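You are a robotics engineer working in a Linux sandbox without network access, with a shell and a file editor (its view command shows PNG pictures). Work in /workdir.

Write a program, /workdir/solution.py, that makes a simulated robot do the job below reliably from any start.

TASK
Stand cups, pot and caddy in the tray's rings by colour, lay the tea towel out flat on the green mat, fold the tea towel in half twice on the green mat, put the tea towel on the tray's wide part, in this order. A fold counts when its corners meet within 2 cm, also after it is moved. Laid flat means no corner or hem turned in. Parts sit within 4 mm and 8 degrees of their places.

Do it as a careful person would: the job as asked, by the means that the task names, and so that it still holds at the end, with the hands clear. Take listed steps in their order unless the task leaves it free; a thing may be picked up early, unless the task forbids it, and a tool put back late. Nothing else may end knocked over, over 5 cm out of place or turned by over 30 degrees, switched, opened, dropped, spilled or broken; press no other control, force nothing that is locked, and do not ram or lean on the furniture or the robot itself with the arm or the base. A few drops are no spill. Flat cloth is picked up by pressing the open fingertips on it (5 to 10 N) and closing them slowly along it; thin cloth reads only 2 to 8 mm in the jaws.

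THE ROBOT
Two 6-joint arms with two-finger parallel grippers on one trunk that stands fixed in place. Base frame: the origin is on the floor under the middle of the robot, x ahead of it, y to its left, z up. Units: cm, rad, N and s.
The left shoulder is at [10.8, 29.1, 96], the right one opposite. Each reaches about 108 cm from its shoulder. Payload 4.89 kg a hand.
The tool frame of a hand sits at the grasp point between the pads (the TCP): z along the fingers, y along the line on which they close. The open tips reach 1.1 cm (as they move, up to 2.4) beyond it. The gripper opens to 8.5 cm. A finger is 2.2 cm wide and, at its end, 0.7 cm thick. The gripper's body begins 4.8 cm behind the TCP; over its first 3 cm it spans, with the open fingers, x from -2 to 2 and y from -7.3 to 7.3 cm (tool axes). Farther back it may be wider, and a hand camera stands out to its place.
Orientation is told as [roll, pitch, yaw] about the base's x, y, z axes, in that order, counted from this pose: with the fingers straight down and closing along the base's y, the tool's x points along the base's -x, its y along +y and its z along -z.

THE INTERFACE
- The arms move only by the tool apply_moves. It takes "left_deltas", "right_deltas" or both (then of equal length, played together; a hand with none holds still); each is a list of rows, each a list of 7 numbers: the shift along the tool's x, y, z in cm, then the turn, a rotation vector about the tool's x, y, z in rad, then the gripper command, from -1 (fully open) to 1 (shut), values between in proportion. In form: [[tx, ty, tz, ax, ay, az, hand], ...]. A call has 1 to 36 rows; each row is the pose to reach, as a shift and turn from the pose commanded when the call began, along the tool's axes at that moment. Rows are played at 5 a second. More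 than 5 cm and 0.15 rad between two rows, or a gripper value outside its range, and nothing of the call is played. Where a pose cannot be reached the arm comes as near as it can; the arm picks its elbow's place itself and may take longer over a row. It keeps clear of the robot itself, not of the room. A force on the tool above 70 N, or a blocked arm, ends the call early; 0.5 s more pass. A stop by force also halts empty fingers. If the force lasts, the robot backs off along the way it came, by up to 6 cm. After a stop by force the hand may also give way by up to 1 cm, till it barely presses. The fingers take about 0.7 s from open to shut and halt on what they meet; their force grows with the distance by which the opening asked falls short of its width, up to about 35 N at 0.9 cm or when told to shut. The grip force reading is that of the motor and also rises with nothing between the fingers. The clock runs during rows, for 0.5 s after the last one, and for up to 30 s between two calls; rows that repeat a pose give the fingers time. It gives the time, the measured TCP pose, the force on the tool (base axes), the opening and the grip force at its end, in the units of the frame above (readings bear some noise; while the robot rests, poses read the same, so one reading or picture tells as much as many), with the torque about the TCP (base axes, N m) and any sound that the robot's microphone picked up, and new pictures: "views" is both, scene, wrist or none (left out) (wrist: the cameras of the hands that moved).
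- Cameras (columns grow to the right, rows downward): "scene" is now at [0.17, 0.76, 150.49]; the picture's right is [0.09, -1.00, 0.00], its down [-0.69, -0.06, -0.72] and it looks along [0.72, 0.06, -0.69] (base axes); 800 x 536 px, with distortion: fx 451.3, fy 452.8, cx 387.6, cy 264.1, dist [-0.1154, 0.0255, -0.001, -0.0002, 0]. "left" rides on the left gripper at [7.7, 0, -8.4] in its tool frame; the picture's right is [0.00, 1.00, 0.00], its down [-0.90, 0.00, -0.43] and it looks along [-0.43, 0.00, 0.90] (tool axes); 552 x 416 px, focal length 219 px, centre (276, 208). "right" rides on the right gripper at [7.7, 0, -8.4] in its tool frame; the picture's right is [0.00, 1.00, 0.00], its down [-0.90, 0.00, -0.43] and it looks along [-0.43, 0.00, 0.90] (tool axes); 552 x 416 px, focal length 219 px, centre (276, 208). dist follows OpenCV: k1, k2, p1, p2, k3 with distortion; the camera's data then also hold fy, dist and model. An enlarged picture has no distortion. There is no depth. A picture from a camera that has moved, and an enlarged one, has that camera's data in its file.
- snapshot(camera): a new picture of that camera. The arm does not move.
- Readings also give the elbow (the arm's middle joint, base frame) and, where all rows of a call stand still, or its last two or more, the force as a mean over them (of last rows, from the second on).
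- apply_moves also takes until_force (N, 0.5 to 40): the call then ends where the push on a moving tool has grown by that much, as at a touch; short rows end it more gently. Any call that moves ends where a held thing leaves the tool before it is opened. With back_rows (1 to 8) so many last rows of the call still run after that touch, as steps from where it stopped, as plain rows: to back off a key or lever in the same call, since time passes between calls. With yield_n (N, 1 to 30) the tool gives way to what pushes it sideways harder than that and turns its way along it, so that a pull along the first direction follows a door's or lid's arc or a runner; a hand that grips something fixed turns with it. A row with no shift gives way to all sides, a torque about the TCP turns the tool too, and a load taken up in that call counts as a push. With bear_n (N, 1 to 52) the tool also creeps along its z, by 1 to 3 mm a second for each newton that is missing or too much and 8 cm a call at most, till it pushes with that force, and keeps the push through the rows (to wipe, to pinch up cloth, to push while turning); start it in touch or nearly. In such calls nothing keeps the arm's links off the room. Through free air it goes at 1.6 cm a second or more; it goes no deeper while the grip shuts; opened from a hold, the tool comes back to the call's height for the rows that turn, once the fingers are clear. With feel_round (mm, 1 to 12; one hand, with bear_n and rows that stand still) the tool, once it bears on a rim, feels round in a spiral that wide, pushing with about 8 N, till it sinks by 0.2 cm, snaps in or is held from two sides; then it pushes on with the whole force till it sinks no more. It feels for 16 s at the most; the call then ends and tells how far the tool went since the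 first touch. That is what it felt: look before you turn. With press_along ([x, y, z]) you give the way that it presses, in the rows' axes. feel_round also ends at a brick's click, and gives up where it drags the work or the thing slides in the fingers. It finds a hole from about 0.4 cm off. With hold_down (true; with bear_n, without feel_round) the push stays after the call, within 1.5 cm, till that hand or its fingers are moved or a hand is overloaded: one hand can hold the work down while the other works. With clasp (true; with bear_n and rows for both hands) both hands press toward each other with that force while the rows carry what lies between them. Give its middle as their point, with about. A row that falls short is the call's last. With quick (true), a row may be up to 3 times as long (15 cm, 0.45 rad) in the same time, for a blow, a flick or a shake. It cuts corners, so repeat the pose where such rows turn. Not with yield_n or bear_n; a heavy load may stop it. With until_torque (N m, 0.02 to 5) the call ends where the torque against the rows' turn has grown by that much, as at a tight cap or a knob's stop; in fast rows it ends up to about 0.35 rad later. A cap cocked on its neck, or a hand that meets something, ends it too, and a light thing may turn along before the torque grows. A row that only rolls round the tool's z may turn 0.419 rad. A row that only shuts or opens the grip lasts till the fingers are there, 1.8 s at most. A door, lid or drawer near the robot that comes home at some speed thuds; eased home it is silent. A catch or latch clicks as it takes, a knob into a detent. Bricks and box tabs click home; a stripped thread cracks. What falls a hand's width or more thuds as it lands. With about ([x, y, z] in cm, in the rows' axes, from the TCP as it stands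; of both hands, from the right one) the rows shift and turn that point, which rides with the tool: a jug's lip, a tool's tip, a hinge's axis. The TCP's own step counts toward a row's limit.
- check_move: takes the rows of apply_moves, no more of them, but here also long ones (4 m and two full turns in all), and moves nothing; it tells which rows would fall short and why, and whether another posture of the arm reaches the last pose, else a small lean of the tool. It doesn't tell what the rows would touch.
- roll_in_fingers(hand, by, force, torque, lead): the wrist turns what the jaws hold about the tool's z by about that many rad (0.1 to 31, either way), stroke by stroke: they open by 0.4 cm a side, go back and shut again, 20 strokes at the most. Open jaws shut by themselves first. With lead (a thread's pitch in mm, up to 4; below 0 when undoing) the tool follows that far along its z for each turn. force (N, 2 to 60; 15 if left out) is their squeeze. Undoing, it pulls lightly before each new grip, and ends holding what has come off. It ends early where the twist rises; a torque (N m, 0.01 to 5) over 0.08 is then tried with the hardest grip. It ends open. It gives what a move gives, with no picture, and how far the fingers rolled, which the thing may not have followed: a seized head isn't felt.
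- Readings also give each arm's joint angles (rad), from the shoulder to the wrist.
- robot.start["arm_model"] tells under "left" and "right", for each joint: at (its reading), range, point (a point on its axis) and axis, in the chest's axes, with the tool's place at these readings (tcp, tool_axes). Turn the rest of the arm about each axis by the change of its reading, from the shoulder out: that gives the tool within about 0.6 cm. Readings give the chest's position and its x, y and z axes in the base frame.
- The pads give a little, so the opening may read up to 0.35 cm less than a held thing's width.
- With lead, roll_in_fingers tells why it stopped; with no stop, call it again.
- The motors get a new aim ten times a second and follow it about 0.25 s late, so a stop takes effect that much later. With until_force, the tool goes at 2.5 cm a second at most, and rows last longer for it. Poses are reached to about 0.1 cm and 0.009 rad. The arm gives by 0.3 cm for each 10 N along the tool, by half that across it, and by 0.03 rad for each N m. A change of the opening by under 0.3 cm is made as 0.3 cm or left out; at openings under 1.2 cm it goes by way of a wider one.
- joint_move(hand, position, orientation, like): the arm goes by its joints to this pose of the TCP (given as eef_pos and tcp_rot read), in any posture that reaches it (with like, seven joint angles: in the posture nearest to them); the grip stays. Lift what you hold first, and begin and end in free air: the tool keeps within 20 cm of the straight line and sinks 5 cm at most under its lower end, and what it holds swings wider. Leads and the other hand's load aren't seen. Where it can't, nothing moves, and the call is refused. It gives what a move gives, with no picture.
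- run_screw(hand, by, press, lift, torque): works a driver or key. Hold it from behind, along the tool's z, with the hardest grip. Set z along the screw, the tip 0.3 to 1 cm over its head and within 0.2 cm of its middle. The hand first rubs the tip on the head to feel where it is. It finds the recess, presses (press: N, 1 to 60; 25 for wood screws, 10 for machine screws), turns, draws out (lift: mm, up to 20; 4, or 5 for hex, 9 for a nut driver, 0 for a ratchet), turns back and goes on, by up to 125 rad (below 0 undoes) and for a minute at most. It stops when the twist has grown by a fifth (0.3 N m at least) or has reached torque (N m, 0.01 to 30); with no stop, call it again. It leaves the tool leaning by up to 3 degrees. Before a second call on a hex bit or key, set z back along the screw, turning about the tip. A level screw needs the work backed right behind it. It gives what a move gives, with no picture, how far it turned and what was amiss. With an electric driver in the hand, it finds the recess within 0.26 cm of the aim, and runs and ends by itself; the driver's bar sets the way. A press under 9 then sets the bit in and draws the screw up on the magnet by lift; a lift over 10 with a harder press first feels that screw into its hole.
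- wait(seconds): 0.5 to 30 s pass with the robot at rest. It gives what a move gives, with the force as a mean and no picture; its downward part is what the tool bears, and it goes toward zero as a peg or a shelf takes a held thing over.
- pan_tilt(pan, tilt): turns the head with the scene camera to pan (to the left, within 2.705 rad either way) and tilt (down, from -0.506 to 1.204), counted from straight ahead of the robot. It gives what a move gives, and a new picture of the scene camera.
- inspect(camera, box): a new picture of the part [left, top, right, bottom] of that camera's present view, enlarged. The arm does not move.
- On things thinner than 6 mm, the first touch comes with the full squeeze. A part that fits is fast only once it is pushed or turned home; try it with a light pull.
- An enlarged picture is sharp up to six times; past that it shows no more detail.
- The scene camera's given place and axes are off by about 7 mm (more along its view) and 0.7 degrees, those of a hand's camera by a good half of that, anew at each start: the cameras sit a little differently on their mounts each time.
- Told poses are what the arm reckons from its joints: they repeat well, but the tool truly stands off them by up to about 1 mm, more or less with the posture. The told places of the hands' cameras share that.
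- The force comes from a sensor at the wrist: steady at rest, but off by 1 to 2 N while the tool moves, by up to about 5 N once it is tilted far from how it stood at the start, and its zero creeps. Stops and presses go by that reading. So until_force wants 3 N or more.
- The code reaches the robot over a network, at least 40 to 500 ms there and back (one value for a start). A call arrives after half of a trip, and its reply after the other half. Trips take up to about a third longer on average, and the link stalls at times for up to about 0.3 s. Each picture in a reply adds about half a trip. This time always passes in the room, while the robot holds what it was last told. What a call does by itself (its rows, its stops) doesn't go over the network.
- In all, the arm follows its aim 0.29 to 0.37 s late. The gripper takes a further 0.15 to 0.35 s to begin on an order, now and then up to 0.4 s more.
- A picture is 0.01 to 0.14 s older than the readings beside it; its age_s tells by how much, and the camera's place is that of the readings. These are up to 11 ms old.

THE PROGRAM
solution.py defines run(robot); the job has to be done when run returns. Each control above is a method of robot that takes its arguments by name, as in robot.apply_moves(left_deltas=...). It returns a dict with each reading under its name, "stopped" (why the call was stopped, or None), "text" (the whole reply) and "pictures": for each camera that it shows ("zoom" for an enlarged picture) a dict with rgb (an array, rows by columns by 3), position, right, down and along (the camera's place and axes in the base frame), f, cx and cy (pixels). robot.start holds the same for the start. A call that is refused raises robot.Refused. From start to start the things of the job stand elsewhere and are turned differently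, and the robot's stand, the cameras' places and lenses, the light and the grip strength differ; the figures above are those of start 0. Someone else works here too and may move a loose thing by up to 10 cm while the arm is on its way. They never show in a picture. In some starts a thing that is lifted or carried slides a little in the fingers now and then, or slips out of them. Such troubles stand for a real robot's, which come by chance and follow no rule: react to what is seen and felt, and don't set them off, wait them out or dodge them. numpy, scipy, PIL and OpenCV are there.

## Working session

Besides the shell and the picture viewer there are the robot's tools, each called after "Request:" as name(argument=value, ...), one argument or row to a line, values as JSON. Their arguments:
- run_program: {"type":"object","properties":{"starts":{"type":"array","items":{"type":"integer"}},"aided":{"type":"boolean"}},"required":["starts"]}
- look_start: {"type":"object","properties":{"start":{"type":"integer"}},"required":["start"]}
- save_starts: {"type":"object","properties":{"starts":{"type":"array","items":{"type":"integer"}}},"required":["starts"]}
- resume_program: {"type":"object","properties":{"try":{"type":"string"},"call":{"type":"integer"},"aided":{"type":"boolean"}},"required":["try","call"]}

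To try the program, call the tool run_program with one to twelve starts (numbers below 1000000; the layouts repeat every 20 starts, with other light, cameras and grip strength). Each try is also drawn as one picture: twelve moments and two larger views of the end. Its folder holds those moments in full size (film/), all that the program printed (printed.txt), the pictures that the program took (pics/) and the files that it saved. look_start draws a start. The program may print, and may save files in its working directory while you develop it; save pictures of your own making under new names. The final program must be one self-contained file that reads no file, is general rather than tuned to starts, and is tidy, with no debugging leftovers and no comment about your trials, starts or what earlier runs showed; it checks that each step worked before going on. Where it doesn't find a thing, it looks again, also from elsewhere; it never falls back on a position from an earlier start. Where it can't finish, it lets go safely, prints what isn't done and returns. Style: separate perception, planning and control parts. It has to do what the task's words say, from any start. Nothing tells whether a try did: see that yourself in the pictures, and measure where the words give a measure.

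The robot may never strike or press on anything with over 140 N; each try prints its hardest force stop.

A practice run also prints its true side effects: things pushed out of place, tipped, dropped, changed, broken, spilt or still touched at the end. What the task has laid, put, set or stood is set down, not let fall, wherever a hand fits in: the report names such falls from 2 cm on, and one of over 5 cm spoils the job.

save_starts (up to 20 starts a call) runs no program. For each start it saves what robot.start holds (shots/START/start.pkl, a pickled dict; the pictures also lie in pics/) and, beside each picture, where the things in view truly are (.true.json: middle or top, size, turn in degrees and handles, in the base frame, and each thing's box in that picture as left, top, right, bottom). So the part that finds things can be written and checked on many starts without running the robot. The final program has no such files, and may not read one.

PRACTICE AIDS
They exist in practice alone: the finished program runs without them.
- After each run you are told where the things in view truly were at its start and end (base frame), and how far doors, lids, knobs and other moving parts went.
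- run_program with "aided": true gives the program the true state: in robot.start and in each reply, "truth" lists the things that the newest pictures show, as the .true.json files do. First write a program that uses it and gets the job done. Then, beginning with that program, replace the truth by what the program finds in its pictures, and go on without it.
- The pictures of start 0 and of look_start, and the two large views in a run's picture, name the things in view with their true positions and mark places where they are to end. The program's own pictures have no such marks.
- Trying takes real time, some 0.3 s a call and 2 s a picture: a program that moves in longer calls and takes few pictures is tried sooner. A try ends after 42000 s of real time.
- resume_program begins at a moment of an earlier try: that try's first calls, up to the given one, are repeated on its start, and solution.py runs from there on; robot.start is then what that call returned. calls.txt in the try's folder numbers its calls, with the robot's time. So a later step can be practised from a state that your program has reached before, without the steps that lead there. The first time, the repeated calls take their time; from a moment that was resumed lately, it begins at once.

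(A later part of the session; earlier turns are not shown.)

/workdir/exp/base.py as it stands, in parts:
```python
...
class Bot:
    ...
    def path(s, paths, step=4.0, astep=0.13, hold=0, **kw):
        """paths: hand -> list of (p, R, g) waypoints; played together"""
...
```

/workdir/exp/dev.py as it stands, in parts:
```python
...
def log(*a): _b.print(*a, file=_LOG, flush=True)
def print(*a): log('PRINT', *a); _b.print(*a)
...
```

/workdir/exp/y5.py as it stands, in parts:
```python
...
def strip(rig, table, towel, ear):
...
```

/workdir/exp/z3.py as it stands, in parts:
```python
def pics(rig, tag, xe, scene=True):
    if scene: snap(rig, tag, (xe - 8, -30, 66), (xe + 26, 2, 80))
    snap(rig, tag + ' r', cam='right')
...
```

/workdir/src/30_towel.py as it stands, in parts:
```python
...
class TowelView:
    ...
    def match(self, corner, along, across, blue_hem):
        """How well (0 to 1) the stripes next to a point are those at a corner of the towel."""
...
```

```bash
cd /workdir; ls runs/031_start37/pics runs/026_start23/pics | head -60; grep -n -E "STAGE|EAR|FLAT" runs/026_start23/log.txt | head -20; grep -n -E "STAGE|EAR|FLAT" runs/026_start51/log.txt | head -20; cat tmp/mont.py tmp/v2.sh tmp/lg.sh tmp/load.py; cat runs/031_start37/log.txt | cut -c1-260
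```

```text
runs/026_start23/pics:
000_left.json
000_left.png
000_right.json
000_right.png
000_scene.json
000_scene.png
002_right.json
002_right.png
005_scene.json
005_scene.png
013_right.json
013_right.png
014_left.json
014_left.png
016_right.json
016_right.png
017_left.json
017_left.png
020_right.json
020_right.png
021_left.json
021_left.png
023_right.json
023_right.png
024_left.json
024_left.png
027_zoom.json
027_zoom.png
029_zoom.json
029_zoom.png
032_left.json
032_left.png
034_left.json
034_left.png
037_left.json
037_left.png
044_left.json
044_left.png
046_left.json
046_left.png
053_left.json
053_left.png
060_left.json
060_left.png
062_left.json
062_left.png
069_left.json
069_left.png
075_left.json
075_left.png
078_left.json
078_left.png
084_left.json
084_left.png
090_left.json
090_left.png
093_left.json
093_left.png
100_zoom.json
29:STAGE seat_tea_set after call 22
120:STAGE fold_onto_tray after call 83
124:STAGE fetch_towel after call 85
144:STAGE open_further after call 102
146:STAGE spread_out after call 102
161:STAGE open_further after call 114
163:STAGE spread_out after call 114
178:STAGE slide_into_place after call 126
187:STAGE slide_into_place after call 132
196:STAGE slide_into_place after call 138
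206:EAR 1 try 0 rub 0.25 d 1.54 n [-0.67  0.74] true z 72.1 tip err along/across [-0.72 -0.36]
220:EAR 1 try 1 rub 0.55 d 2.00 n [-0.74  0.68] true z 72.1 tip err along/across [-0.34 -0.31]
234:EAR 1 try 2 rub -0.05 d 2.21 n [-0.74  0.67] true z 72.1 tip err along/across [-0.1  -0.77]
247:STAGE slide_into_place after call 171
257:EAR 1 try 3 rub 0.85 d 1.81 n [-0.69  0.73] true z 72.1 tip err along/across [-0.6  -0.45]
270:STAGE slide_into_place after call 186
289:FLAT [[56.4, -36.7, 72.1], [82.5, -33.5, 72.2], [85.7, 6.8, 72.1], [56.2, 6.9, 72.2]]
291:STAGE fold_first after call 198
306:STAGE fold_second after call 208
328:STAGE tow_onto_tray after call 221
29:STAGE seat_tea_set after call 22
135:STAGE fold_onto_tray after call 93
139:STAGE fetch_towel after call 95
159:STAGE open_further after call 112
161:STAGE spread_out after call 112
176:STAGE slide_into_place after call 124
186:EAR 1 try 0 rub 0.25 d 0.96 n [-0.7   0.71] true z 72.1 tip err along/across [-0.17  0.01]
200:EAR 1 try 1 rub 0.55 d 1.16 n [-0.78  0.63] true z 72.1 tip err along/across [0.12 0.13]
214:EAR 1 try 2 rub -0.05 d 1.49 n [-0.74  0.67] true z 72.1 tip err along/across [ 0.53 -0.18]
228:EAR 1 try 3 rub 0.85 d 1.61 n [-0.78  0.62] true z 72.1 tip err along/across [ 0.6  -0.37]
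251:FLAT [[59.6, -35.0, 72.1], [86.3, -32.7, 72.1], [87.5, 9.2, 72.4], [58.0, 8.0, 72.2]]
253:STAGE fold_first after call 172
268:STAGE fold_second after call 182
287:STAGE free_hands after call 194
291:STAGE open_further after call 196
300:STAGE free_hands after call 201
304:STAGE open_further after call 203
319:STAGE open_further after call 214
321:STAGE spread_out after call 214
336:STAGE open_further after call 226
import sys
from PIL import Image, ImageDraw
def mont(files, out, cols=3, w=None):
    ims=[Image.open(f).convert('RGB') for f in files]
    if w: ims=[im.resize((w,int(im.height*w/im.width)),Image.LANCZOS) for im in ims]
    cw=max(i.width for i in ims); ch=max(i.height for i in ims)
    rows=(len(ims)+cols-1)//cols
    W=Image.new('RGB',(cw*cols,ch*rows)); d=ImageDraw.Draw(W)
    for k,(im,f) in enumerate(zip(ims,files)):
        W.paste(im,((k%cols)*cw,(k//cols)*ch)); d.text(((k%cols)*cw+3,(k//cols)*ch+2),f.replace('runs/','').replace('pics/','').replace('.png',''),fill=(255,255,0),stroke_width=1,stroke_fill=(0,0,0))
    W.save(out)
if __name__=='__main__':
    mont(sys.argv[3:],'/workdir/tmp/m.png',int(sys.argv[1]),int(sys.argv[2]) or None)
#!/bin/bash
# v2.sh RUN N [COLS] [W]: log and montage of the last N pictures
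cd /workdir; tmp/lg.sh $1 1 400 260 | grep -v " pic " | grep -v "^SNAP .* r \[" ; python3 tmp/mont.py ${3:-4} ${4:-400} $(ls runs/$1/pics/*.png | tail -$2)
#!/bin/bash
# lg.sh RUN FROM TO [WIDTH]: compact log
sed -n "$2,$3p" /workdir/runs/$1/log.txt | sed -e 's/np.float64(\([^)]*\))/\1/g; s/array(\(\[[^]]*\]\))/\1/g; s/\([0-9]\.[0-9][0-9]\)[0-9]\+/\1/g; s/ real / /; s/, /,/g; s/  */ /g; s/stopped in row/STOP/; s/ g[0-9.-]*//g' | cut -c1-${4:-260}
import glob,pickle,json,time,sys,os
for f in sorted(glob.glob('/workdir/src/*.py')): exec(compile(open(f).read(),f,'exec'))
def thing(truth, name): return [t for t in truth if t['name'] == name]
def data(s): return pickle.load(open(f'/workdir/runs/006_start{s}/data.pkl','rb'))
def loadpic(f):
    p=json.load(open(f[:-4]+'.json')); p['rgb']=cv2.imread(f)[...,::-1].copy(); return p
def save(img,f='m'): cv2.imwrite(f'/workdir/tmp/{f}.png',np.clip(img,0,255).astype(np.uint8)[...,::-1])
def tile(ims,cols):
    h=max(i.shape[0] for i in ims); w=max(i.shape[1] for i in ims); rows=-(-len(ims)//cols)
    W=np.zeros((h*rows,w*cols,3),np.float32)
    for k,i in enumerate(ims): W[k//cols*h:k//cols*h+i.shape[0],k%cols*w:k%cols*w+i.shape[1]]=i
    return W
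SS=(0,3,5,7,9,12,14,16)
np.set_printoptions(precision=2,suppress=True,linewidth=160)
WALL 20:16:54
  1 real   12 t 376.8 n4 l [60.26, -4.08, 84.06] [ 0.   -0.   -1.58] F[0.3, -0.2, -0.8] w8.0 g0.1 r [60.7, -22.26, 84.08] [0.   0.   1.56] F[-0.2, 0.5, -1.1] w7.96 g0.1 
  2 real   15 t 380.7 n15 l [53.28, -4.36, 69.13] [ 1.33 -0.06 -1.82] F[0.5, 1.7, 5.3] w8.46 g0.1 r [53.2, -21.5, 69.13] [-1.33  0.06  1.33] F[-2.5, -0.7, -0.1] w8.5 g0.0 
  3 real   32 t 385.7 n20 l [53.09, -4.33, 74.86] [ 1.33 -0.07 -1.81] F[0.5, 2.0, 5.5] w8.46 g0.1 r [53.13, -21.39, 74.89] [-1.33  0.06  1.33] F[-2.1, -0.5, -0.8] w8.5 g0.0 
  4 real   49 t 389.3 n13 l [49.56, -4.02, 73.36] [ 1.23 -0.09 -1.81] F[1.0, 2.4, 5.8] w0.23 g9.8 r [49.61, -21.21, 73.33] [-1.24  0.08  1.34] F[-1.6, -0.6, -0.3] w0.27 g6.5 
  5 pic right towel [[48.5, -23.0, 73.8], [77.7, -24.1, 72.3], [78.4, -24.0, 72.3], [49.3, -22.9, 73.4]] 0.49 73.8
SNAP shut r [[48.5, -23.0, 73.8], [77.7, -24.1, 72.3], [78.4, -24.0, 72.3], [49.3, -22.9, 73.4]] [0.23, 0.27] [[51.7, -4.6, 72.6], [51.8, -21.8, 72.5]]
  6 real   66 t 392.2 n7 l [46.91, -3.97, 76.67] [ 0.84 -0.17 -1.75] F[0.0, 1.8, 3.0] w0.23 g9.4 r [46.81, -21.08, 76.68] [-0.83  0.17  1.39] F[-0.7, 0.0, -0.8] w0.27 g6.6 
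  7 real   83 t 395.1 n19 l [46.87, -3.08, 76.69] [ 0.84 -0.17 -1.76] F[-0.2, -0.1, 3.1] w0.23 g9.4 r [46.83, -21.98, 76.67] [-0.83  0.17  1.39] F[-0.6, 1.9, -0.8] w0.27 g6.5 stopped in row 10 (right hand): the force on the tool changed by as mu
  8 pic right towel [[46.0, -23.8, 77.5], [73.8, -24.0, 72.3], [74.5, -23.9, 72.3], [46.5, -23.7, 76.9]] 0.48 77.5
SNAP taut r [[46.0, -23.8, 77.5], [73.8, -24.0, 72.3], [74.5, -23.9, 72.3], [46.5, -23.7, 76.9]] [0.23, 0.27] [[48.6, -3.7, 75.1], [48.5, -22.6, 75.1]]
g 2.888486640844455 xf 74.15 {'left': np.float64(-3.924097926182959), 'right': np.float64(-22.31837521990591)}
  9 real  110 t 399.4 n14 l [59.42, -3.32, 85.61] [ 0.02 -0.25 -1.57] F[-0.1, 0.6, -2.0] w0.23 g9.8 r [59.45, -21.8, 85.63] [-0.02  0.25  1.56] F[-0.7, 1.1, -0.7] w0.27 g6.7 
 10 pic scene towel [[59.4, -23.6, 86.7], [73.8, -24.0, 72.3], [74.5, -23.9, 72.3], [59.3, -23.5, 86.0]] 0.28 86.7
SNAP apex [[59.4, -23.6, 86.7], [73.8, -24.0, 72.3], [74.5, -23.9, 72.3], [59.3, -23.5, 86.0]] [0.23, 0.27] [[59.5, -3.9, 83.3], [59.5, -22.4, 83.3]]
 11 pic right towel [[59.4, -23.6, 86.7], [73.8, -24.0, 72.3], [74.5, -23.9, 72.3], [59.3, -23.5, 86.0]] 0.28 86.7
SNAP apex r [[59.4, -23.6, 86.7], [73.8, -24.0, 72.3], [74.5, -23.9, 72.3], [59.3, -23.5, 86.0]] [0.23, 0.27] [[59.5, -3.9, 83.3], [59.5, -22.4, 83.3]]
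P1 2.15
 12 real  145 t 404.6 n16 l [71.89, -3.33, 75.86] [-0.59 -0.21 -1.43] F[-0.1, -1.7, -2.6] w0.23 g9.2 r [71.87, -21.72, 75.87] [0.59 0.21 1.71] F[-1.4, 1.1, -0.3] w0.27 g5.9 
 13 pic scene towel [[72.4, -23.5, 76.6], [73.8, -24.0, 72.3], [74.5, -23.9, 72.3], [72.0, -23.4, 76.3]] 0.26 76.8
SNAP down [[72.4, -23.5, 76.6], [73.8, -24.0, 72.3], [74.5, -23.9, 72.3], [72.0, -23.4, 76.3]] [0.23, 0.27] [[70.6, -3.9, 73.9], [70.6, -22.3, 73.9]]
 14 pic right towel [[72.4, -23.5, 76.7], [73.8, -24.0, 72.3], [74.5, -23.9, 72.3], [72.0, -23.4, 76.3]] 0.26 76.8
SNAP down r [[72.4, -23.5, 76.7], [73.8, -24.0, 72.3], [74.5, -23.9, 72.3], [72.0, -23.4, 76.3]] [0.23, 0.27] [[70.6, -3.9, 73.9], [70.6, -22.3, 73.9]]
 15 real  168 t 408.6 n10 l [68.39, -3.39, 76.21] [-0.   -0.25 -1.57] F[0.4, 0.2, -0.6] w4.52 g0.1 r [68.44, -21.76, 76.17] [0.   0.25 1.57] F[0.2, 1.1, -0.4] w4.49 g0.0 
 16 pic scene towel [[69.7, -21.8, 77.4], [73.8, -24.0, 72.3], [74.5, -23.9, 72.3], [69.8, -21.4, 77.2]] 0.26 77.4
SNAP open [[69.7, -21.8, 77.4], [73.8, -24.0, 72.3], [74.5, -23.9, 72.3], [69.8, -21.4, 77.2]] [4.52, 4.49] [[68.4, -3.9, 74.2], [68.4, -22.3, 74.1]]
 17 pic right towel [[69.7, -21.8, 77.4], [73.8, -24.0, 72.3], [74.5, -23.9, 72.3], [69.8, -21.4, 77.2]] 0.26 77.4
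SNAP open r [[69.7, -21.8, 77.4], [73.8, -24.0, 72.3], [74.5, -23.9, 72.3], [69.8, -21.4, 77.2]] [4.52, 4.49] [[68.4, -3.9, 74.2], [68.4, -22.3, 74.1]]
 18 real  188 t 413.6 n15 l [71.63, -3.4, 74.66] [ 0.   -0.25 -1.58] F[0.3, 0.4, 2.8] w4.52 g0.2 r [71.6, -21.8, 74.76] [0.   0.25 1.57] F[-1.0, 0.3, 4.1] w4.52 g0.7 
 19 pic right towel [[73.7, -23.6, 74.1], [73.9, -24.0, 72.2], [74.5, -23.9, 72.1], [73.4, -23.4, 73.9]] 0.26 74.2
SNAP dab r [[73.7, -23.6, 74.1], [73.9, -24.0, 72.2], [74.5, -23.9, 72.1], [73.4, -23.4, 73.9]] [4.52, 4.52] [[71.6, -3.9, 72.6], [71.6, -22.3, 72.7]]
 20 real  195 t 416.2 n6 l [71.63, -3.38, 84.92] [ 0.   -0.25 -1.58] F[-0.3, -0.2, -1.8] w4.52 g0.0 r [71.51, -21.78, 84.88] [-0.    0.25  1.57] F[-0.2, 0.6, -0.9] w4.49 g0.2 
 21 real  199 t 420.5 n16 l [62.92, 23.65, 96.08] [ 0.   0.  -0.6] F[-0.7, -0.1, -0.8] w4.52 g0.1 r [73.25, -25.31, 114.09] [0. 0. 0.] F[0.1, 0.6, -1.0] w4.49 g0.1 
 22 pic right towel [[74.4, -23.8, 72.5], [73.9, -24.0, 72.2], [74.5, -23.9, 72.2], [73.6, -23.6, 72.7]] 0.26 73.7
   > look_at_mat top1 area 329 [ 66.89 -12.96] d[14.94 14.67] b[21.71 21.89] skew 0.2 dir 90 mf 0.4 SPREAD [0.5 0.9 0.8 0.6 0.1 0.5]
PACKET [[74.4, -23.8, 72.5], [73.9, -24.0, 72.2], [74.5, -23.9, 72.2], [73.6, -23.6, 72.7]] SPREAD [0.5 0.9 0.8 0.6 0.1 0.5]
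 23 pic scene towel [[74.4, -23.8, 72.5], [73.9, -24.0, 72.2], [74.5, -23.9, 72.2], [73.6, -23.6, 72.7]] 0.26 73.7
SNAP end [[74.4, -23.8, 72.5], [73.9, -24.0, 72.2], [74.5, -23.9, 72.2], [73.6, -23.6, 72.7]] [4.52, 4.49] [[62.9, 23.6, 94.0], [73.2, -25.3, 112.0]]
END real 200
```

```bash
cd /workdir; for f in runs/026_start*/log.txt; do grep -B3 "fell short" $f | grep -E "real|STAGE" | grep -E "reach|short" | cut -c1-330 | sed "s|^|$(basename $(dirname $f)) |"; done | head -30; cat tmp/dry.py
```

```text
026_start22 238 real 1949 t 574.7 n15 l [71.72, -6.94, 87.18] [-0.    0.   -1.49] F[0.1, 0.1, 0.2] w3.56 g0.1  left hand out of reach, approached as far as the arm can: row 11 (row 11: the arm would meet the other arm; short by 4.4 cm and 0.087 rad)
026_start22 241 real 1954 t 581.1 n16 l [71.22, -7.2, 87.08] [-0.    0.   -1.49] F[0.3, 0.3, -0.1] w4.23 g0.0  left hand out of reach, approached as far as the arm can: row 11 (row 11: the arm would meet the other arm; short by 1.2 cm and 0.017 rad)
026_start22 386 real 3450 t 953.5 n4 l [68.23, -11.65, 85.68] [-0.   -0.    1.78] F[1.2, 0.6, 0.3] w3.52 g0.1  left hand out of reach, approached as far as the arm can: row 1 (row 1: the arm would meet the other arm; short by 2.9 cm and 0.14 rad)
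026_start23 274 real 2389 t 702.5 n15 l [63.99, -9.49, 86.52] [-0.    0.   -1.42] F[0.2, 0.6, 0.8] w3.48 g0.1  left hand out of reach, approached as far as the arm can: row 11 (row 11: the arm would meet the other arm; short by 2.2 cm and 0.035 rad)
026_start23 277 real 2395 t 709.7 n15 l [64.28, -9.43, 86.46] [-0.    0.01 -1.41] F[0.0, 0.6, 0.8] w4.16 g0.0  left hand out of reach, approached as far as the arm can: row 11 (row 11: the arm would meet the other arm; short by 2.7 cm and 0.052 rad)
026_start24 167 real  950 t 383.9 n19 l [67.32, -8.63, 76.71] [-0.6  0.  -0. ] F[1.1, -0.6, 0.8] w0.24 g31.5 r [92.3, -9.27, 76.73] [-0.51 -0.28  0.08] F[-2.6, 0.4, 1.1] w0.24 g31.8  right hand out of reach, approached as far as the arm can: row 18 (row 18: the arm would meet the other arm; short by 0.4 cm and 0.0 rad)
026_start24 231 real 1563 t 557.5 n19 l [67.46, -8.67, 76.57] [-0.6 -0.  -0. ] F[0.1, -0.9, 0.4] w0.24 g31.9 r [92.19, -9.2, 76.87] [-0.51 -0.28  0.08] F[-3.1, 0.0, 0.6] w0.2 g31.8  right hand out of reach, approached as far as the arm can: row 18 (row 18: the arm would meet the other arm; short by 0.4 cm and 0.0 rad)
026_start26 349 real 3322 t 924.7 n15 l [68.23, -15.57, 86.35] [-0.    0.   -1.63] F[-0.5, 0.5, -0.4] w3.47 g0.1  left hand out of reach, approached as far as the arm can: row 11 (row 11: the arm would meet the other arm; short by 2.3 cm and 0.052 rad)
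026_start26 364 real 3496 t 966.1 n5 l [70.15, -14.25, 85.55] [0.   0.   1.89] F[-0.3, 0.6, -0.4] w3.47 g0.0  left hand out of reach, approached as far as the arm can: row 2 (row 2: the arm would meet the other arm; short by 2.3 cm and 0.122 rad)
026_start26 379 real 3749 t 1010.1 n16 l [67.75, -16.7, 86.32] [-0.    0.01 -1.64] F[-0.3, 0.6, -0.4] w3.56 g0.0  left hand out of reach, approached as far as the arm can: row 12 (row 12: the arm would meet the other arm; short by 2.7 cm and 0.052 rad)
026_start53 288 real 2539 t 722.1 n15 l [70.71, -7.11, 86.84] [ 0.    0.   -1.37] F[0.0, -0.1, 0.8] w3.48 g0.1  left hand out of reach, approached as far as the arm can: row 11 (row 11: the arm would meet the other arm; short by 3.8 cm and 0.07 rad)
026_start53 291 real 2545 t 728.4 n15 l [70.89, -7.16, 87.08] [ 0.   -0.   -1.36] F[0.1, -0.1, 0.7] w4.2 g0.0  left hand out of reach, approached as far as the arm can: row 11 (row 11: the arm would meet the other arm; short by 4.6 cm and 0.087 rad)
exec(open('/workdir/tmp/load.py').read())
class Ref(Exception): pass
class Fake:
    Refused=Ref
    def __init__(s,start):
        s.start=start; s.r=dict(start); s.t=0; s.n=0; s.arms={h:Arm(start,h) for h in HANDS}
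        s.p={h:Pose.from_readings(start[h+'_eef_pos'],start[h+'_tcp_rot'],0) for h in HANDS}; s.maxlean=0; s.gap=99; s.unreach=0; s.low=99
    def apply_moves(s,**kw):
        s.n+=1; tr={}
        for h in HANDS:
            rows=kw.get(h+'_deltas')
            if rows is None: continue
            assert 1<=len(rows)<=36, len(rows)
            b=s.p[h]; last=b; tr[h]=[]
            if kw.get('until_force')==3.0: rows=rows[:max(1,len(rows)//3)]
            for r in rows:
                pos=b.position+b.axes@r[:3]; ax=b.axes@turn(r[3:6]); assert -1<=r[6]<=1
                assert distance(pos,last.position)<5.0, ('step',distance(pos,last.position))
                assert Rotation.from_matrix(last.axes.T@ax).magnitude()<0.15, 'turn'
                last=Pose.from_readings(pos,Rotation.from_matrix(ax@TOOL_DOWN).as_euler('xyz'),last.yaw); tr[h].append(last)
                s.maxlean=max(s.maxlean,np.linalg.norm(last.lean)); s.unreach+=not s.arms[h].reaches(last,0.5)
                if not s.arms[h].reaches(last,0.5) and len(sys.argv)>1: print('unreach',h,last.position,last.yaw,last.lean,[f.name for f in traceback.extract_stack()[1:-3]])
                c,rad=hand_shape((1-r[6])/2*8.5); s.low=min(s.low,(last.place_of(c)[:,2]-rad).min()-72)
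            s.p[h]=last; n=len(rows)
            s.r[h+'_eef_pos']=list(last.position); s.r[h+'_tcp_rot']=list(Rotation.from_matrix(last.axes@TOOL_DOWN).as_euler('xyz'))
            s.r[h+'_width']=max(0.45,(1-rows[-1][6])/2*8.5); s.r[h+'_joint angles']=[0]*6+[last.yaw/s.arms[h].turns_yaw[6]]
        c,rad=hand_shape(3.0)
        for i in range(n):
            a,b=[(tr[h][i] if h in tr else s.p[h]).place_of(c) for h in HANDS]
            s.gap=min(s.gap,(np.linalg.norm(a[:,None]-b,axis=2)-rad[:,None]-rad).min())
        s.t+=n*0.2+0.8; s.r['stopped']='force' if kw.get('until_force')==3.0 else None; return dict(s.r)
    def report(s,tag):
        o=f"{tag}: t{s.t:.0f} lean{s.maxlean:.2f} gap{s.gap:.0f} low{s.low:.1f}"+(f" UNREACH{s.unreach}" if s.unreach else ''); s.t=0;s.maxlean=0;s.gap=99;s.unreach=0;s.low=99; return o
class FV:
    rgb=None; flip=False
    def __init__(s,rect,ground=(60,130,70)): s.rect=rect; s.g=np.float32(ground)
    def sample(s,im,pts):
        m=s.rect.margin(pts); v=((pts[...,:2]-s.rect.centre)@(s.rect.along if s.flip else left_of(s.rect.along))+14.7)%STRIPE_PITCH<STRIPE_WIDTH
        c=np.where(v[...,None],np.float32([50,80,170]),np.float32([220,220,220])); a=np.clip(m/0.2+.5,0,1)[...,None]
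        return np.float32(a*c+(1-a)*s.g), np.ones(m.shape,bool)
NOW=[None]
_lam=look_at_mat
Rig.look=lambda self,cam,fr=None: FV(NOW[0])
sight_tray=lambda *a: None
import traceback
for L in (map(int,sys.argv[1:]) if len(sys.argv)>1 else range(20)):
    st=pickle.load(open(f'/workdir/shots/{L}/start.pkl','rb')); T={t['name']:t for f in glob.glob(f'/workdir/shots/{L}/pics/*scene*.true.json') for t in json.load(open(f))['things']}
    mat=[t for n,t in T.items() if 'mat' in n][0]; tr=T['tea tray']
    table=Table(72.0,Rectangle(np.array(mat['top'][:2]),LEFTWARD,54,52)); tray=Tray(np.array(tr['centre'][:2]),math.radians(tr['yaw']),72.0)
    ts=TeaSet(tray,[CUP,CUP,POT,CADDY],[],np.zeros((0,2))); ts.things=[Thing(k,tray.seat(i)) for i,k in enumerate(ts.kinds)]
    f=Fake(st); rig=Rig(f); out=[]
    try:
        rig.park(HANDS); f.report('')
        tw=T['tea towel']; spot=np.array(tw['own_corners'])[:,:2]; spot=spot[np.argmax(spot[:,1])]
        p,_=plan_pinch(rig.arms['left'],spot,-LEFTWARD,72,3.5,TRAIL['left']); take_cloth(rig,{'left':p},table.clear_z); draw_out(rig,table,'left',p); out.append(f.report('fetch'))
        NOW[0]=Rectangle(np.array([table.near_x+15,table.mat.centre[1]]),unit([.35,1]),48,12)
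        w=open_further(rig,table,look_at_mat(rig,table),Misses(),[]); out.append(f.report(f'spread{w}'))
        NOW[0]=Rectangle(flat_middle(table),LEFTWARD,43.5,29); tv=look_at_mat(rig,table); ts_=[t for t in tv.tips() if t.place[0]>flat_middle(table)[0]]; tv.tips=lambda: ts_
        w=open_further(rig,table,tv,Misses(),[]); out.append(f.report(f'spread{w}'))
        NOW[0]=Rectangle(np.array([table.near_x+14.5,table.mat.centre[1]]),LEFTWARD,43.5,25)
        slide_into_place(rig,table,look_at_mat(rig,table),AHEAD,6.5); out.append(f.report('slide'))
        NOW[0]=Rectangle(np.array([table.near_x+23.5,table.mat.centre[1]]),LEFTWARD,43.3,29.4)
        flat=flat_outline(look_at_mat(rig,table),table,.9); f.report('')
        for sg in (1,-1): slide_cloth(rig,plan_squaring(rig.arms,Quadrangle(flat.corners+sg*np.array([[0,0],[0,1],[0,1],[0,0]])),72),table.clear_z,.25)
        out.append(f.report('sq'))
        yy=min(FOLD_Y,table.left_y-6)-10; NOW[0]=Rectangle(np.array([table.near_x+17,yy]),AHEAD,29.4,21.75); FV.flip=True
        half=fold_first(rig,table,flat); out.append(f.report('f1'))
        FV.flip=False; NOW[0]=Rectangle(np.array([table.near_x+10,yy]),LEFTWARD,21.75,14.5)
        pk=fold_second(rig,table,half); out.append(f.report('f2'))
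        tow_onto_tray(rig,table,ts,pk.quadrangle); out.append(f.report('tow'))
        look_at_wide_part(rig,tray); free_hands(rig,table); withdraw(rig); out.append(f.report('end'))
    except Exception as e:
        out.append(repr(e)+' '+' '.join(f.name for f in traceback.extract_tb(e.__traceback__)))
    print(L,table.mat.centre,*out,sep=' | ')
```

```bash
cd /workdir; ls runs/031_start37 runs/031_start37/pics runs/030_start37/pics; grep SNAP runs/030_start37/log.txt | cut -c1-60; python3 tmp/mont.py 3 520 $(ls runs/030_start37/pics/*zoom.png | head -3) runs/031_start37/pics/*zoom.png | head
```

```text
runs/030_start37/pics:
192_zoom.json
192_zoom.png
193_right.json
193_right.png
195_right.json
195_right.png
197_zoom.json
197_zoom.png
198_right.json
198_right.png
201_zoom.json
201_zoom.png
202_right.json
202_right.png
204_zoom.json
204_zoom.png
205_right.json
205_right.png
207_right.json
207_right.png
209_right.json
209_right.png
212_zoom.json
212_zoom.png

runs/031_start37:
calls.txt
film
film.png
log.txt
pics
printed.txt
solution.py
top01.png

runs/031_start37/pics:
193_right.json
193_right.png
197_right.json
197_right.png
199_zoom.json
199_zoom.png
200_right.json
200_right.png
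202_zoom.json
202_zoom.png
203_right.json
203_right.png
205_zoom.json
205_zoom.png
206_right.json
206_right.png
208_right.json
208_right.png
212_zoom.json
212_zoom.png
213_zoom.json
213_zoom.png
SNAP under [[54.8, -24.0, 66.7], [77.9, -24.3, 72.3], [78.6,
SNAP under r [[54.7, -24.0, 66.7], [77.9, -24.3, 72.3], [78.
SNAP on pad r [[50.1, -23.2, 70.5], [77.9, -24.3, 72.3], [78
SNAP shut [[50.0, -22.4, 72.6], [76.6, -24.6, 72.3], [77.3, 
SNAP shut r [[50.0, -22.4, 72.6], [76.6, -24.6, 72.3], [77.3
SNAP apex [[62.0, -23.0, 86.3], [76.6, -24.6, 72.3], [77.3, 
SNAP apex r [[62.0, -23.0, 86.3], [76.6, -24.6, 72.3], [77.3
SNAP down [[75.3, -22.9, 75.4], [76.7, -24.6, 72.3], [77.4, 
SNAP down r [[75.3, -22.9, 75.4], [76.7, -24.6, 72.3], [77.4
SNAP open r [[74.1, -23.0, 75.1], [76.7, -24.6, 72.3], [77.4
SNAP drawn r [[75.9, -23.1, 73.7], [76.7, -24.6, 72.2], [77.
```

View /workdir/tmp/m.png

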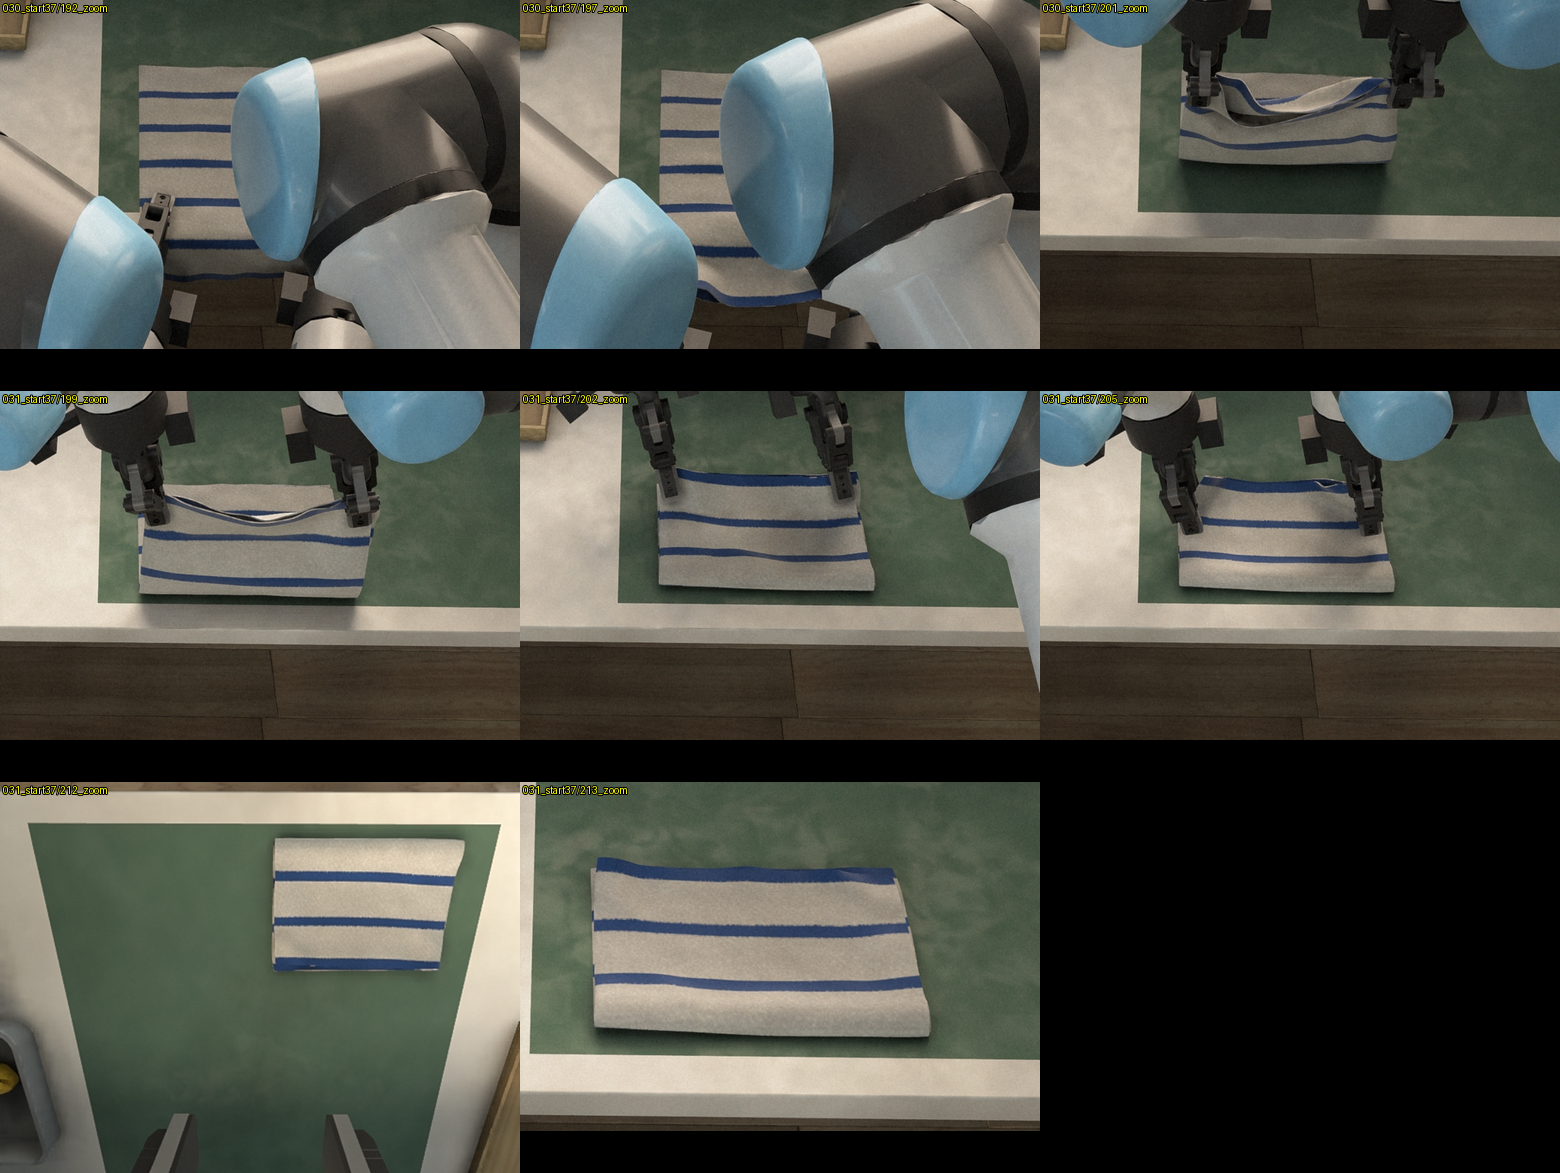

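```bash
cd /workdir; python3 tmp/mont.py 3 520 runs/031_start37/pics/*right.png; cat runs/031_start37/pics/197_right.json
```

```text
{"position": [39.45, -27.32, 83.72], "right": [-0.6836, -0.0024, -0.7299], "down": [-0.1433, 0.9809, 0.1311], "along": [0.7157, 0.1942, -0.6708], "f": 218.7, "cx": 276.0, "cy": 208.0, "age_s": 0.035}
```

View /workdir/tmp/m.png

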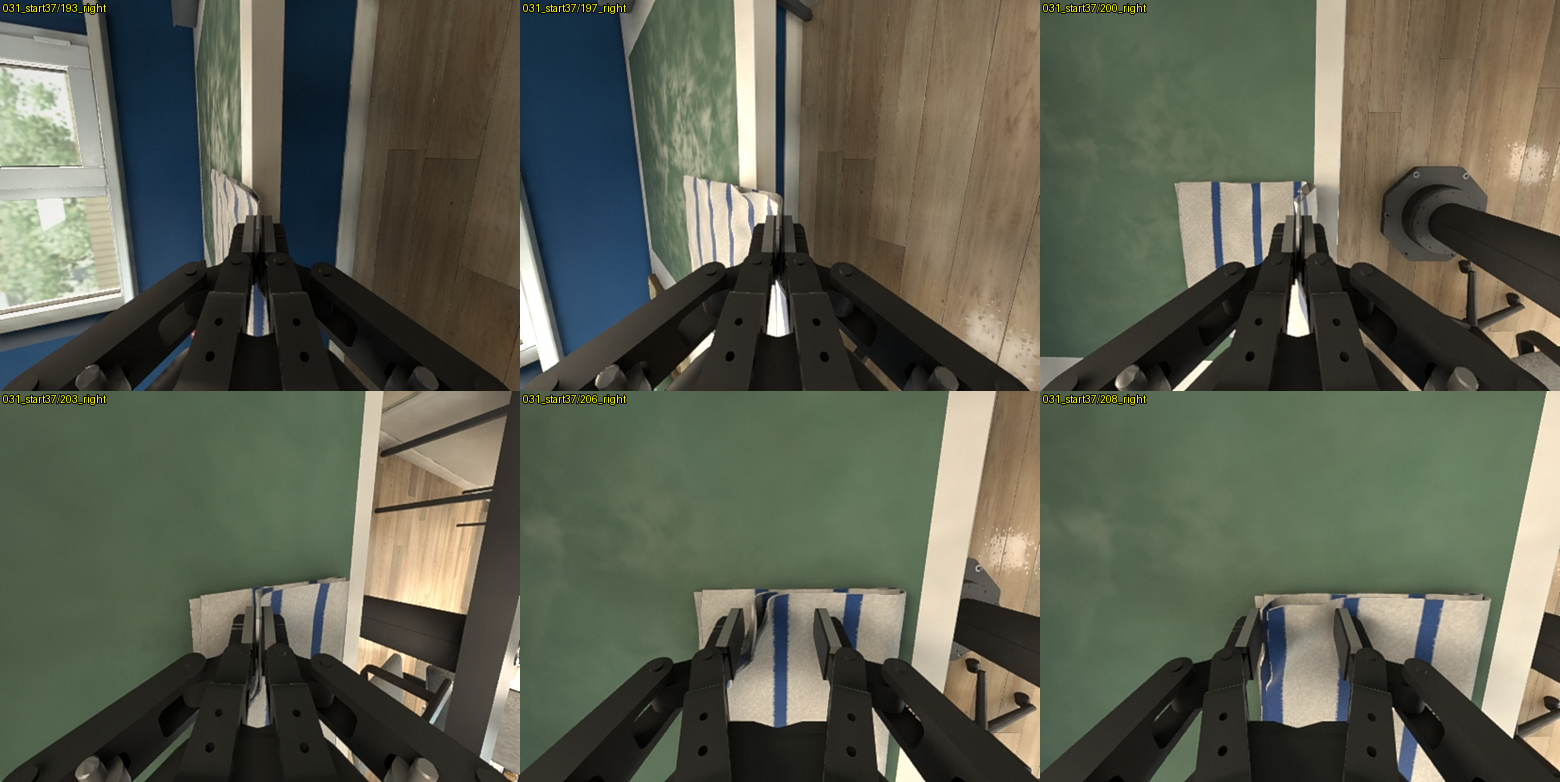

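```bash
cd /workdir; cat > tmp/flatpics.py <<'EOF'
import sys,glob,re,os
from PIL import Image
# picture just before each FLAT line
out=[]
for s in sys.argv[2:]:
    d=f'runs/{sys.argv[1]}_start{s}'; pics=sorted(glob.glob(d+'/pics/*.png'),key=lambda f:int(os.path.basename(f).split('_')[0])); pics=[p for p in pics if not os.path.basename(p).startswith('000')]
    n=0
    for l in open(d+'/log.txt'):
        if re.match(r' *\d+ pic ',l): n+=1
        if l.startswith('FLAT'): out.append(pics[n-1]); print(pics[n-1],l.strip())
print(' '.join(out))
EOF
python3 tmp/flatpics.py 026 22 26 47 53 56
```

```text
runs/026_start22/pics/169_zoom.png FLAT [[91.7, -37.8, 72.4], [63.3, -37.5, 73.4], [63.0, 5.5, 72.4], [92.3, 5.2, 72.1]]
runs/026_start22/pics/207_zoom.png FLAT [[91.9, -37.1, 72.2], [63.0, -36.4, 73.3], [62.9, 6.5, 72.6], [92.2, 6.2, 72.1]]
runs/026_start22/pics/354_zoom.png FLAT [[89.7, 6.0, 72.1], [61.2, 5.2, 72.1], [61.7, -38.4, 72.1], [90.9, -37.3, 72.1]]
runs/026_start26/pics/184_zoom.png FLAT [[91.8, -43.1, 72.1], [63.1, -42.1, 73.7], [62.8, 0.8, 72.2], [92.3, 0.4, 72.1]]
runs/026_start26/pics/318_zoom.png FLAT [[89.8, -41.0, 72.1], [61.0, -40.8, 72.2], [60.8, 2.4, 72.3], [90.2, 2.0, 72.1]]
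runs/026_start26/pics/534_zoom.png FLAT [[89.6, -41.5, 72.2], [60.8, -40.7, 72.6], [61.1, 2.5, 72.1], [90.3, 1.4, 72.1]]
runs/026_start47/pics/233_zoom.png FLAT [[91.2, 2.0, 72.1], [61.9, 2.3, 72.1], [61.9, -41.2, 72.1], [91.4, -40.9, 72.3]]
runs/026_start47/pics/365_zoom.png FLAT [[66.0, 3.6, 74.0], [94.3, 3.9, 72.9], [94.8, -39.1, 72.1], [66.3, -38.6, 73.6]]
runs/026_start47/pics/600_zoom.png FLAT [[92.0, -42.2, 72.7], [63.5, -42.0, 73.5], [63.0, 0.9, 72.1], [91.3, 0.2, 73.2]]
runs/026_start53/pics/168_zoom.png FLAT [[62.8, -35.0, 72.1], [92.1, -34.7, 72.1], [91.8, 8.8, 72.1], [62.2, 8.0, 72.2]]
runs/026_start53/pics/254_zoom.png FLAT [[90.9, -36.5, 72.1], [62.1, -35.4, 73.6], [62.1, 7.2, 73.2], [91.1, 6.9, 72.1]]
runs/026_start53/pics/492_zoom.png FLAT [[90.4, -39.5, 72.1], [61.4, -37.2, 73.1], [62.9, 5.5, 72.6], [90.7, 2.8, 72.1]]
runs/026_start53/pics/689_zoom.png FLAT [[91.2, 7.6, 72.7], [62.1, 6.9, 72.1], [61.7, -36.3, 72.5], [90.3, -35.3, 73.8]]
runs/026_start56/pics/166_zoom.png FLAT [[58.1, -37.5, 72.1], [86.5, -36.9, 72.1], [86.3, 6.8, 72.1], [56.8, 5.6, 72.3]]
runs/026_start22/pics/169_zoom.png runs/026_start22/pics/207_zoom.png runs/026_start22/pics/354_zoom.png runs/026_start26/pics/184_zoom.png runs/026_start26/pics/318_zoom.png runs/026_start26/pics/534_zoom.png runs/026_start47/pics/233_zoom.png runs/026_start47/pics/365_zoom.png runs/026_start47/pics/600_zoom.png runs/026_start53/pics/168_zoom.png runs/026_start53/pics/254_zoom.png runs/026_start53/pics/492_zoom.png runs/026_start53/pics/689_zoom.png runs/026_start56/pics/166_zoom.png
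```

```bash
cd /workdir; python3 tmp/mont.py 3 552 runs/026_start22/pics/169_zoom.png runs/026_start26/pics/184_zoom.png runs/026_start47/pics/365_zoom.png runs/026_start53/pics/254_zoom.png runs/026_start56/pics/166_zoom.png runs/026_start47/pics/233_zoom.png
```

```text
(no output)
```

View /workdir/tmp/m.png

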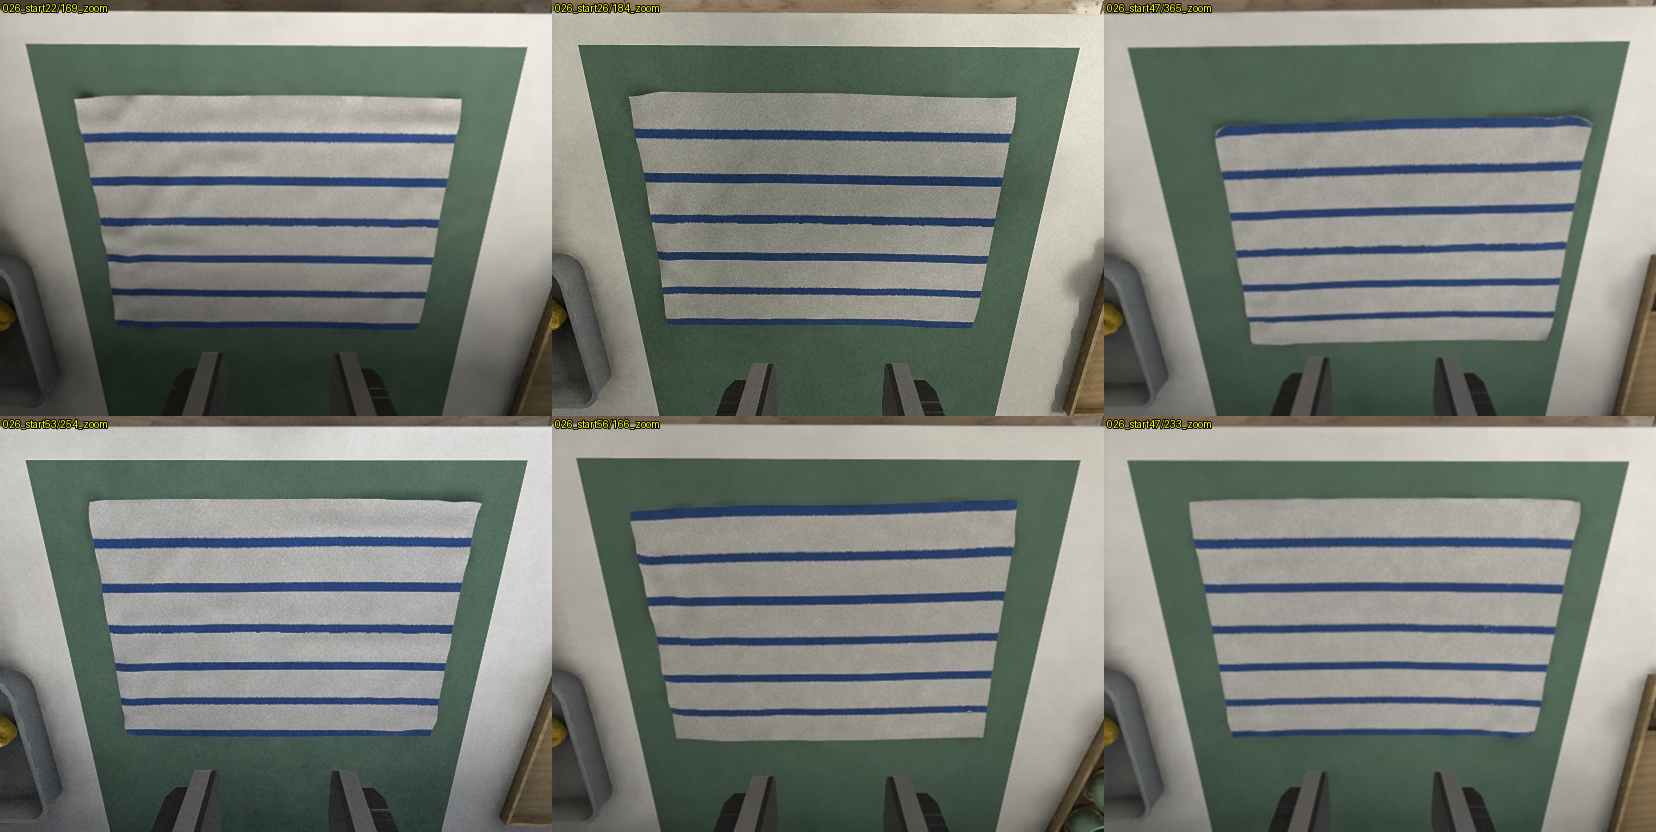

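```bash
cd /workdir; for f in runs/02[0236]_start*/log.txt; do awk -v F=$(basename $(dirname $f)) '/STAGE fold_onto_tray/{exit} /held thing|PRINT/{print F, $0}' $f | sed -e 's/np.float64(\([^)]*\))/\1/g' | cut -c1-230; done | grep -v "no cup was found\|no pot was" | head -70
```

```text
020_start15 PRINT Looking again: the cup is not between the fingers.
020_start15  55 real  378 t 116.6 n6 l [91.39, -0.27, 82.66] [ 0.   -0.2  -0.64] F[-0.9, 0.0, 0.4] w4.8 g0.0 stopped in row 6 (left hand): the held thing left the tool; the comman
020_start15 PRINT Looking again: stopped in row 6 (left hand): the held thing left the tool; the commanded pose is now the measured one.
020_start15  79 real  559 t 171.5 n6 l [60.07, 4.21, 82.56] [ 0.    0.   -0.97] F[0.0, 0.2, -0.4] w4.76 g0.1 stopped in row 6 (left hand): the held thing left the tool; the comman
020_start15 PRINT Looking again: stopped in row 6 (left hand): the held thing left the tool; the commanded pose is now the measured one.
020_start15  92 real  666 t 205.2 n14 l [72.84, 19.66, 83.05] [-0.01 -0.   -0.95] F[0.1, -1.8, 0.3] w4.76 g0.0 stopped in row 9 (left hand): the held thing left the tool; the comman
020_start15 PRINT Looking again: stopped in row 9 (left hand): the held thing left the tool; the commanded pose is now the measured one.
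020_start15 PRINT Looking again: the pot is not between the fingers.
020_start15 104 real  770 t 233.5 n9 l [74.34, 17.01, 90.21] [-0.    0.   -0.32] F[0.0, -0.5, -0.4] w4.72 g0.0 stopped in row 7 (left hand): the held thing left the tool; the comman
020_start15 PRINT Stopped: stopped in row 7 (left hand): the held thing left the tool; the commanded pose is now the measured one. Not done: stand cups, pot and caddy in their rings; spread the towel, fold it twice and put it on t
022_start22 PRINT Looking again: the caddy is no longer where it was.
022_start22 PRINT Looking again: the caddy is no longer where it was.
022_start22 PRINT Looking again: the caddy is no longer where it was.
022_start22 PRINT Looking again: the caddy is no longer where it was.
022_start22 PRINT Looking again: the caddy is no longer where it was.
022_start22 PRINT Looking again: the caddy is no longer where it was.
022_start22 PRINT Looking again: the caddy is no longer where it was.
022_start22 PRINT Looking again: the caddy is no longer where it was.
022_start22 PRINT Looking again: the caddy is no longer where it was.
022_start22 PRINT Looking again: the caddy is no longer where it was.
022_start22 PRINT Stopped: not all of the cups, pot and caddy could be stood in their rings. Not done: stand cups, pot and caddy in their rings; spread the towel, fold it twice and put it on the tray; make sure that cups, pot and 
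022_start24 PRINT Looking again: the pot is no longer where it was.
022_start24 PRINT Looking again: the pot is no longer where it was.
022_start24 PRINT Looking again: the pot is no longer where it was.
022_start24 PRINT Looking again: the pot is no longer where it was.
022_start24 PRINT Looking again: the pot is no longer where it was.
022_start24 PRINT Looking again: the pot is no longer where it was.
022_start24 PRINT Looking again: the pot is no longer where it was.
022_start24 PRINT Looking again: the pot is no longer where it was.
022_start24 PRINT Looking again: the pot is no longer where it was.
022_start24 PRINT Looking again: the pot is no longer where it was.
022_start24 PRINT Stopped: not all of the cups, pot and caddy could be stood in their rings. Not done: stand cups, pot and caddy in their rings; spread the towel, fold it twice and put it on the tray; make sure that cups, pot and 
022_start26  56 real  473 t 136.2 n6 l [60.4, 14.81, 82.26] [-0.    0.   -0.96] F[-0.2, 0.3, -0.9] w4.68 g0.0 stopped in row 6 (left hand): the held thing left the tool; the comman
022_start26 PRINT Looking again: stopped in row 6 (left hand): the held thing left the tool; the commanded pose is now the measured one.
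022_start28 PRINT Looking again: the caddy is no longer where it was.
022_start35 PRINT Stopped: the right camera does not show the mat's edges clearly. Not done: stand cups, pot and caddy in their rings; spread the towel, fold it twice and put it on the tray; make sure that cups, pot and caddy stil
023_start21  56 real  386 t 120.9 n6 l [52.92, 20.6, 83.06] [ 0.   -0.01  0.96] F[-0.4, 0.2, -0.3] w4.8 g0.1 stopped in row 6 (left hand): the held thing left the tool; the comman
023_start21 PRINT Looking again: stopped in row 6 (left hand): the held thing left the tool; the commanded pose is now the measured one.
023_start21 PRINT Looking again: the pot is not between the fingers.
023_start21 PRINT Looking again: the pot is not between the fingers.
023_start21 PRINT Looking again: the pot is not between the fingers.
023_start21 PRINT Looking again: the pot is not between the fingers.
023_start21 PRINT Looking again: the pot is not between the fingers.
023_start21 PRINT Looking again: the pot is not between the fingers.
023_start21 PRINT Looking again: the pot is not between the fingers.
023_start21 PRINT Looking again: the pot is not between the fingers.
023_start21 PRINT Looking again: the pot is not between the fingers.
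023_start21 PRINT Stopped: not all of the cups, pot and caddy could be stood in their rings. Not done: stand cups, pot and caddy in their rings; spread the towel, fold it twice and put it on the tray; make sure that cups, pot and 
023_start24 PRINT Looking again: the caddy is no longer where it was.
023_start26 PRINT Looking again: the cup is no longer where it was.
023_start35 PRINT Looking again: the tray is no longer where it was.
023_start40 PRINT Looking again: stopped in row 15 (right hand): the force on the tool passed its limit at 71 N (the readings are from after the stop); the commanded pose is now the measured one.
023_start40  51 real  348 t 107.6 n6 l [65.91, 18.67, 82.56] [ 0.  -0.1  0. ] F[0.0, 0.4, -0.1] w4.74 g0.1 stopped in row 6 (left hand): the held thing left the tool; the comman
023_start40 PRINT Looking again: stopped in row 6 (left hand): the held thing left the tool; the commanded pose is now the measured one.
023_start40  77 real  546 t 170.9 n14 l [82.59, 29.35, 83.05] [-0.01  0.    0.48] F[-0.1, 0.2, -0.5] w4.96 g0.1 stopped in row 7 (left hand): the held thing left the tool; the comman
023_start40 PRINT Looking again: stopped in row 7 (left hand): the held thing left the tool; the commanded pose is now the measured one.
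023_start40  90 real  653 t 204.5 n6 l [94.48, 15.74, 82.86] [ 0.   -0.1   0.32] F[-0.5, 0.9, -0.4] w4.86 g0.1 stopped in row 6 (left hand): the held thing left the tool; the comman
023_start40 PRINT Looking again: stopped in row 6 (left hand): the held thing left the tool; the commanded pose is now the measured one.
023_start40 PRINT Looking again: the cup is no longer where it was.
023_start40 PRINT Looking again: the cup is no longer where it was.
023_start40 PRINT Looking again: the cup is no longer where it was.
023_start40 PRINT Looking again: the cup is not between the fingers.
023_start40 PRINT Looking again: the cup is no longer where it was.
023_start40 PRINT Looking again: the cup is no longer where it was.
023_start40 PRINT Looking again: the cup is not between the fingers.
023_start40 PRINT Stopped: not all of the cups, pot and caddy could be stood in their rings. Not done: stand cups, pot and caddy in their rings; spread the towel, fold it twice and put it on the tray; make sure that cups, pot and 
023_start47 PRINT Looking again: the cup is no longer where it was.
023_start53 PRINT Looking again: the cup is no longer where it was.
023_start56 PRINT Looking again: the caddy is no longer where it was.
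023_start59  56 real  371 t 114.2 n6 l [58.28, 20.86, 82.13] [ 0.    0.   -0.96] F[0.1, 0.7, -0.2] w4.77 g0.1 stopped in row 5 (left hand): the held thing left the tool; the comman
```

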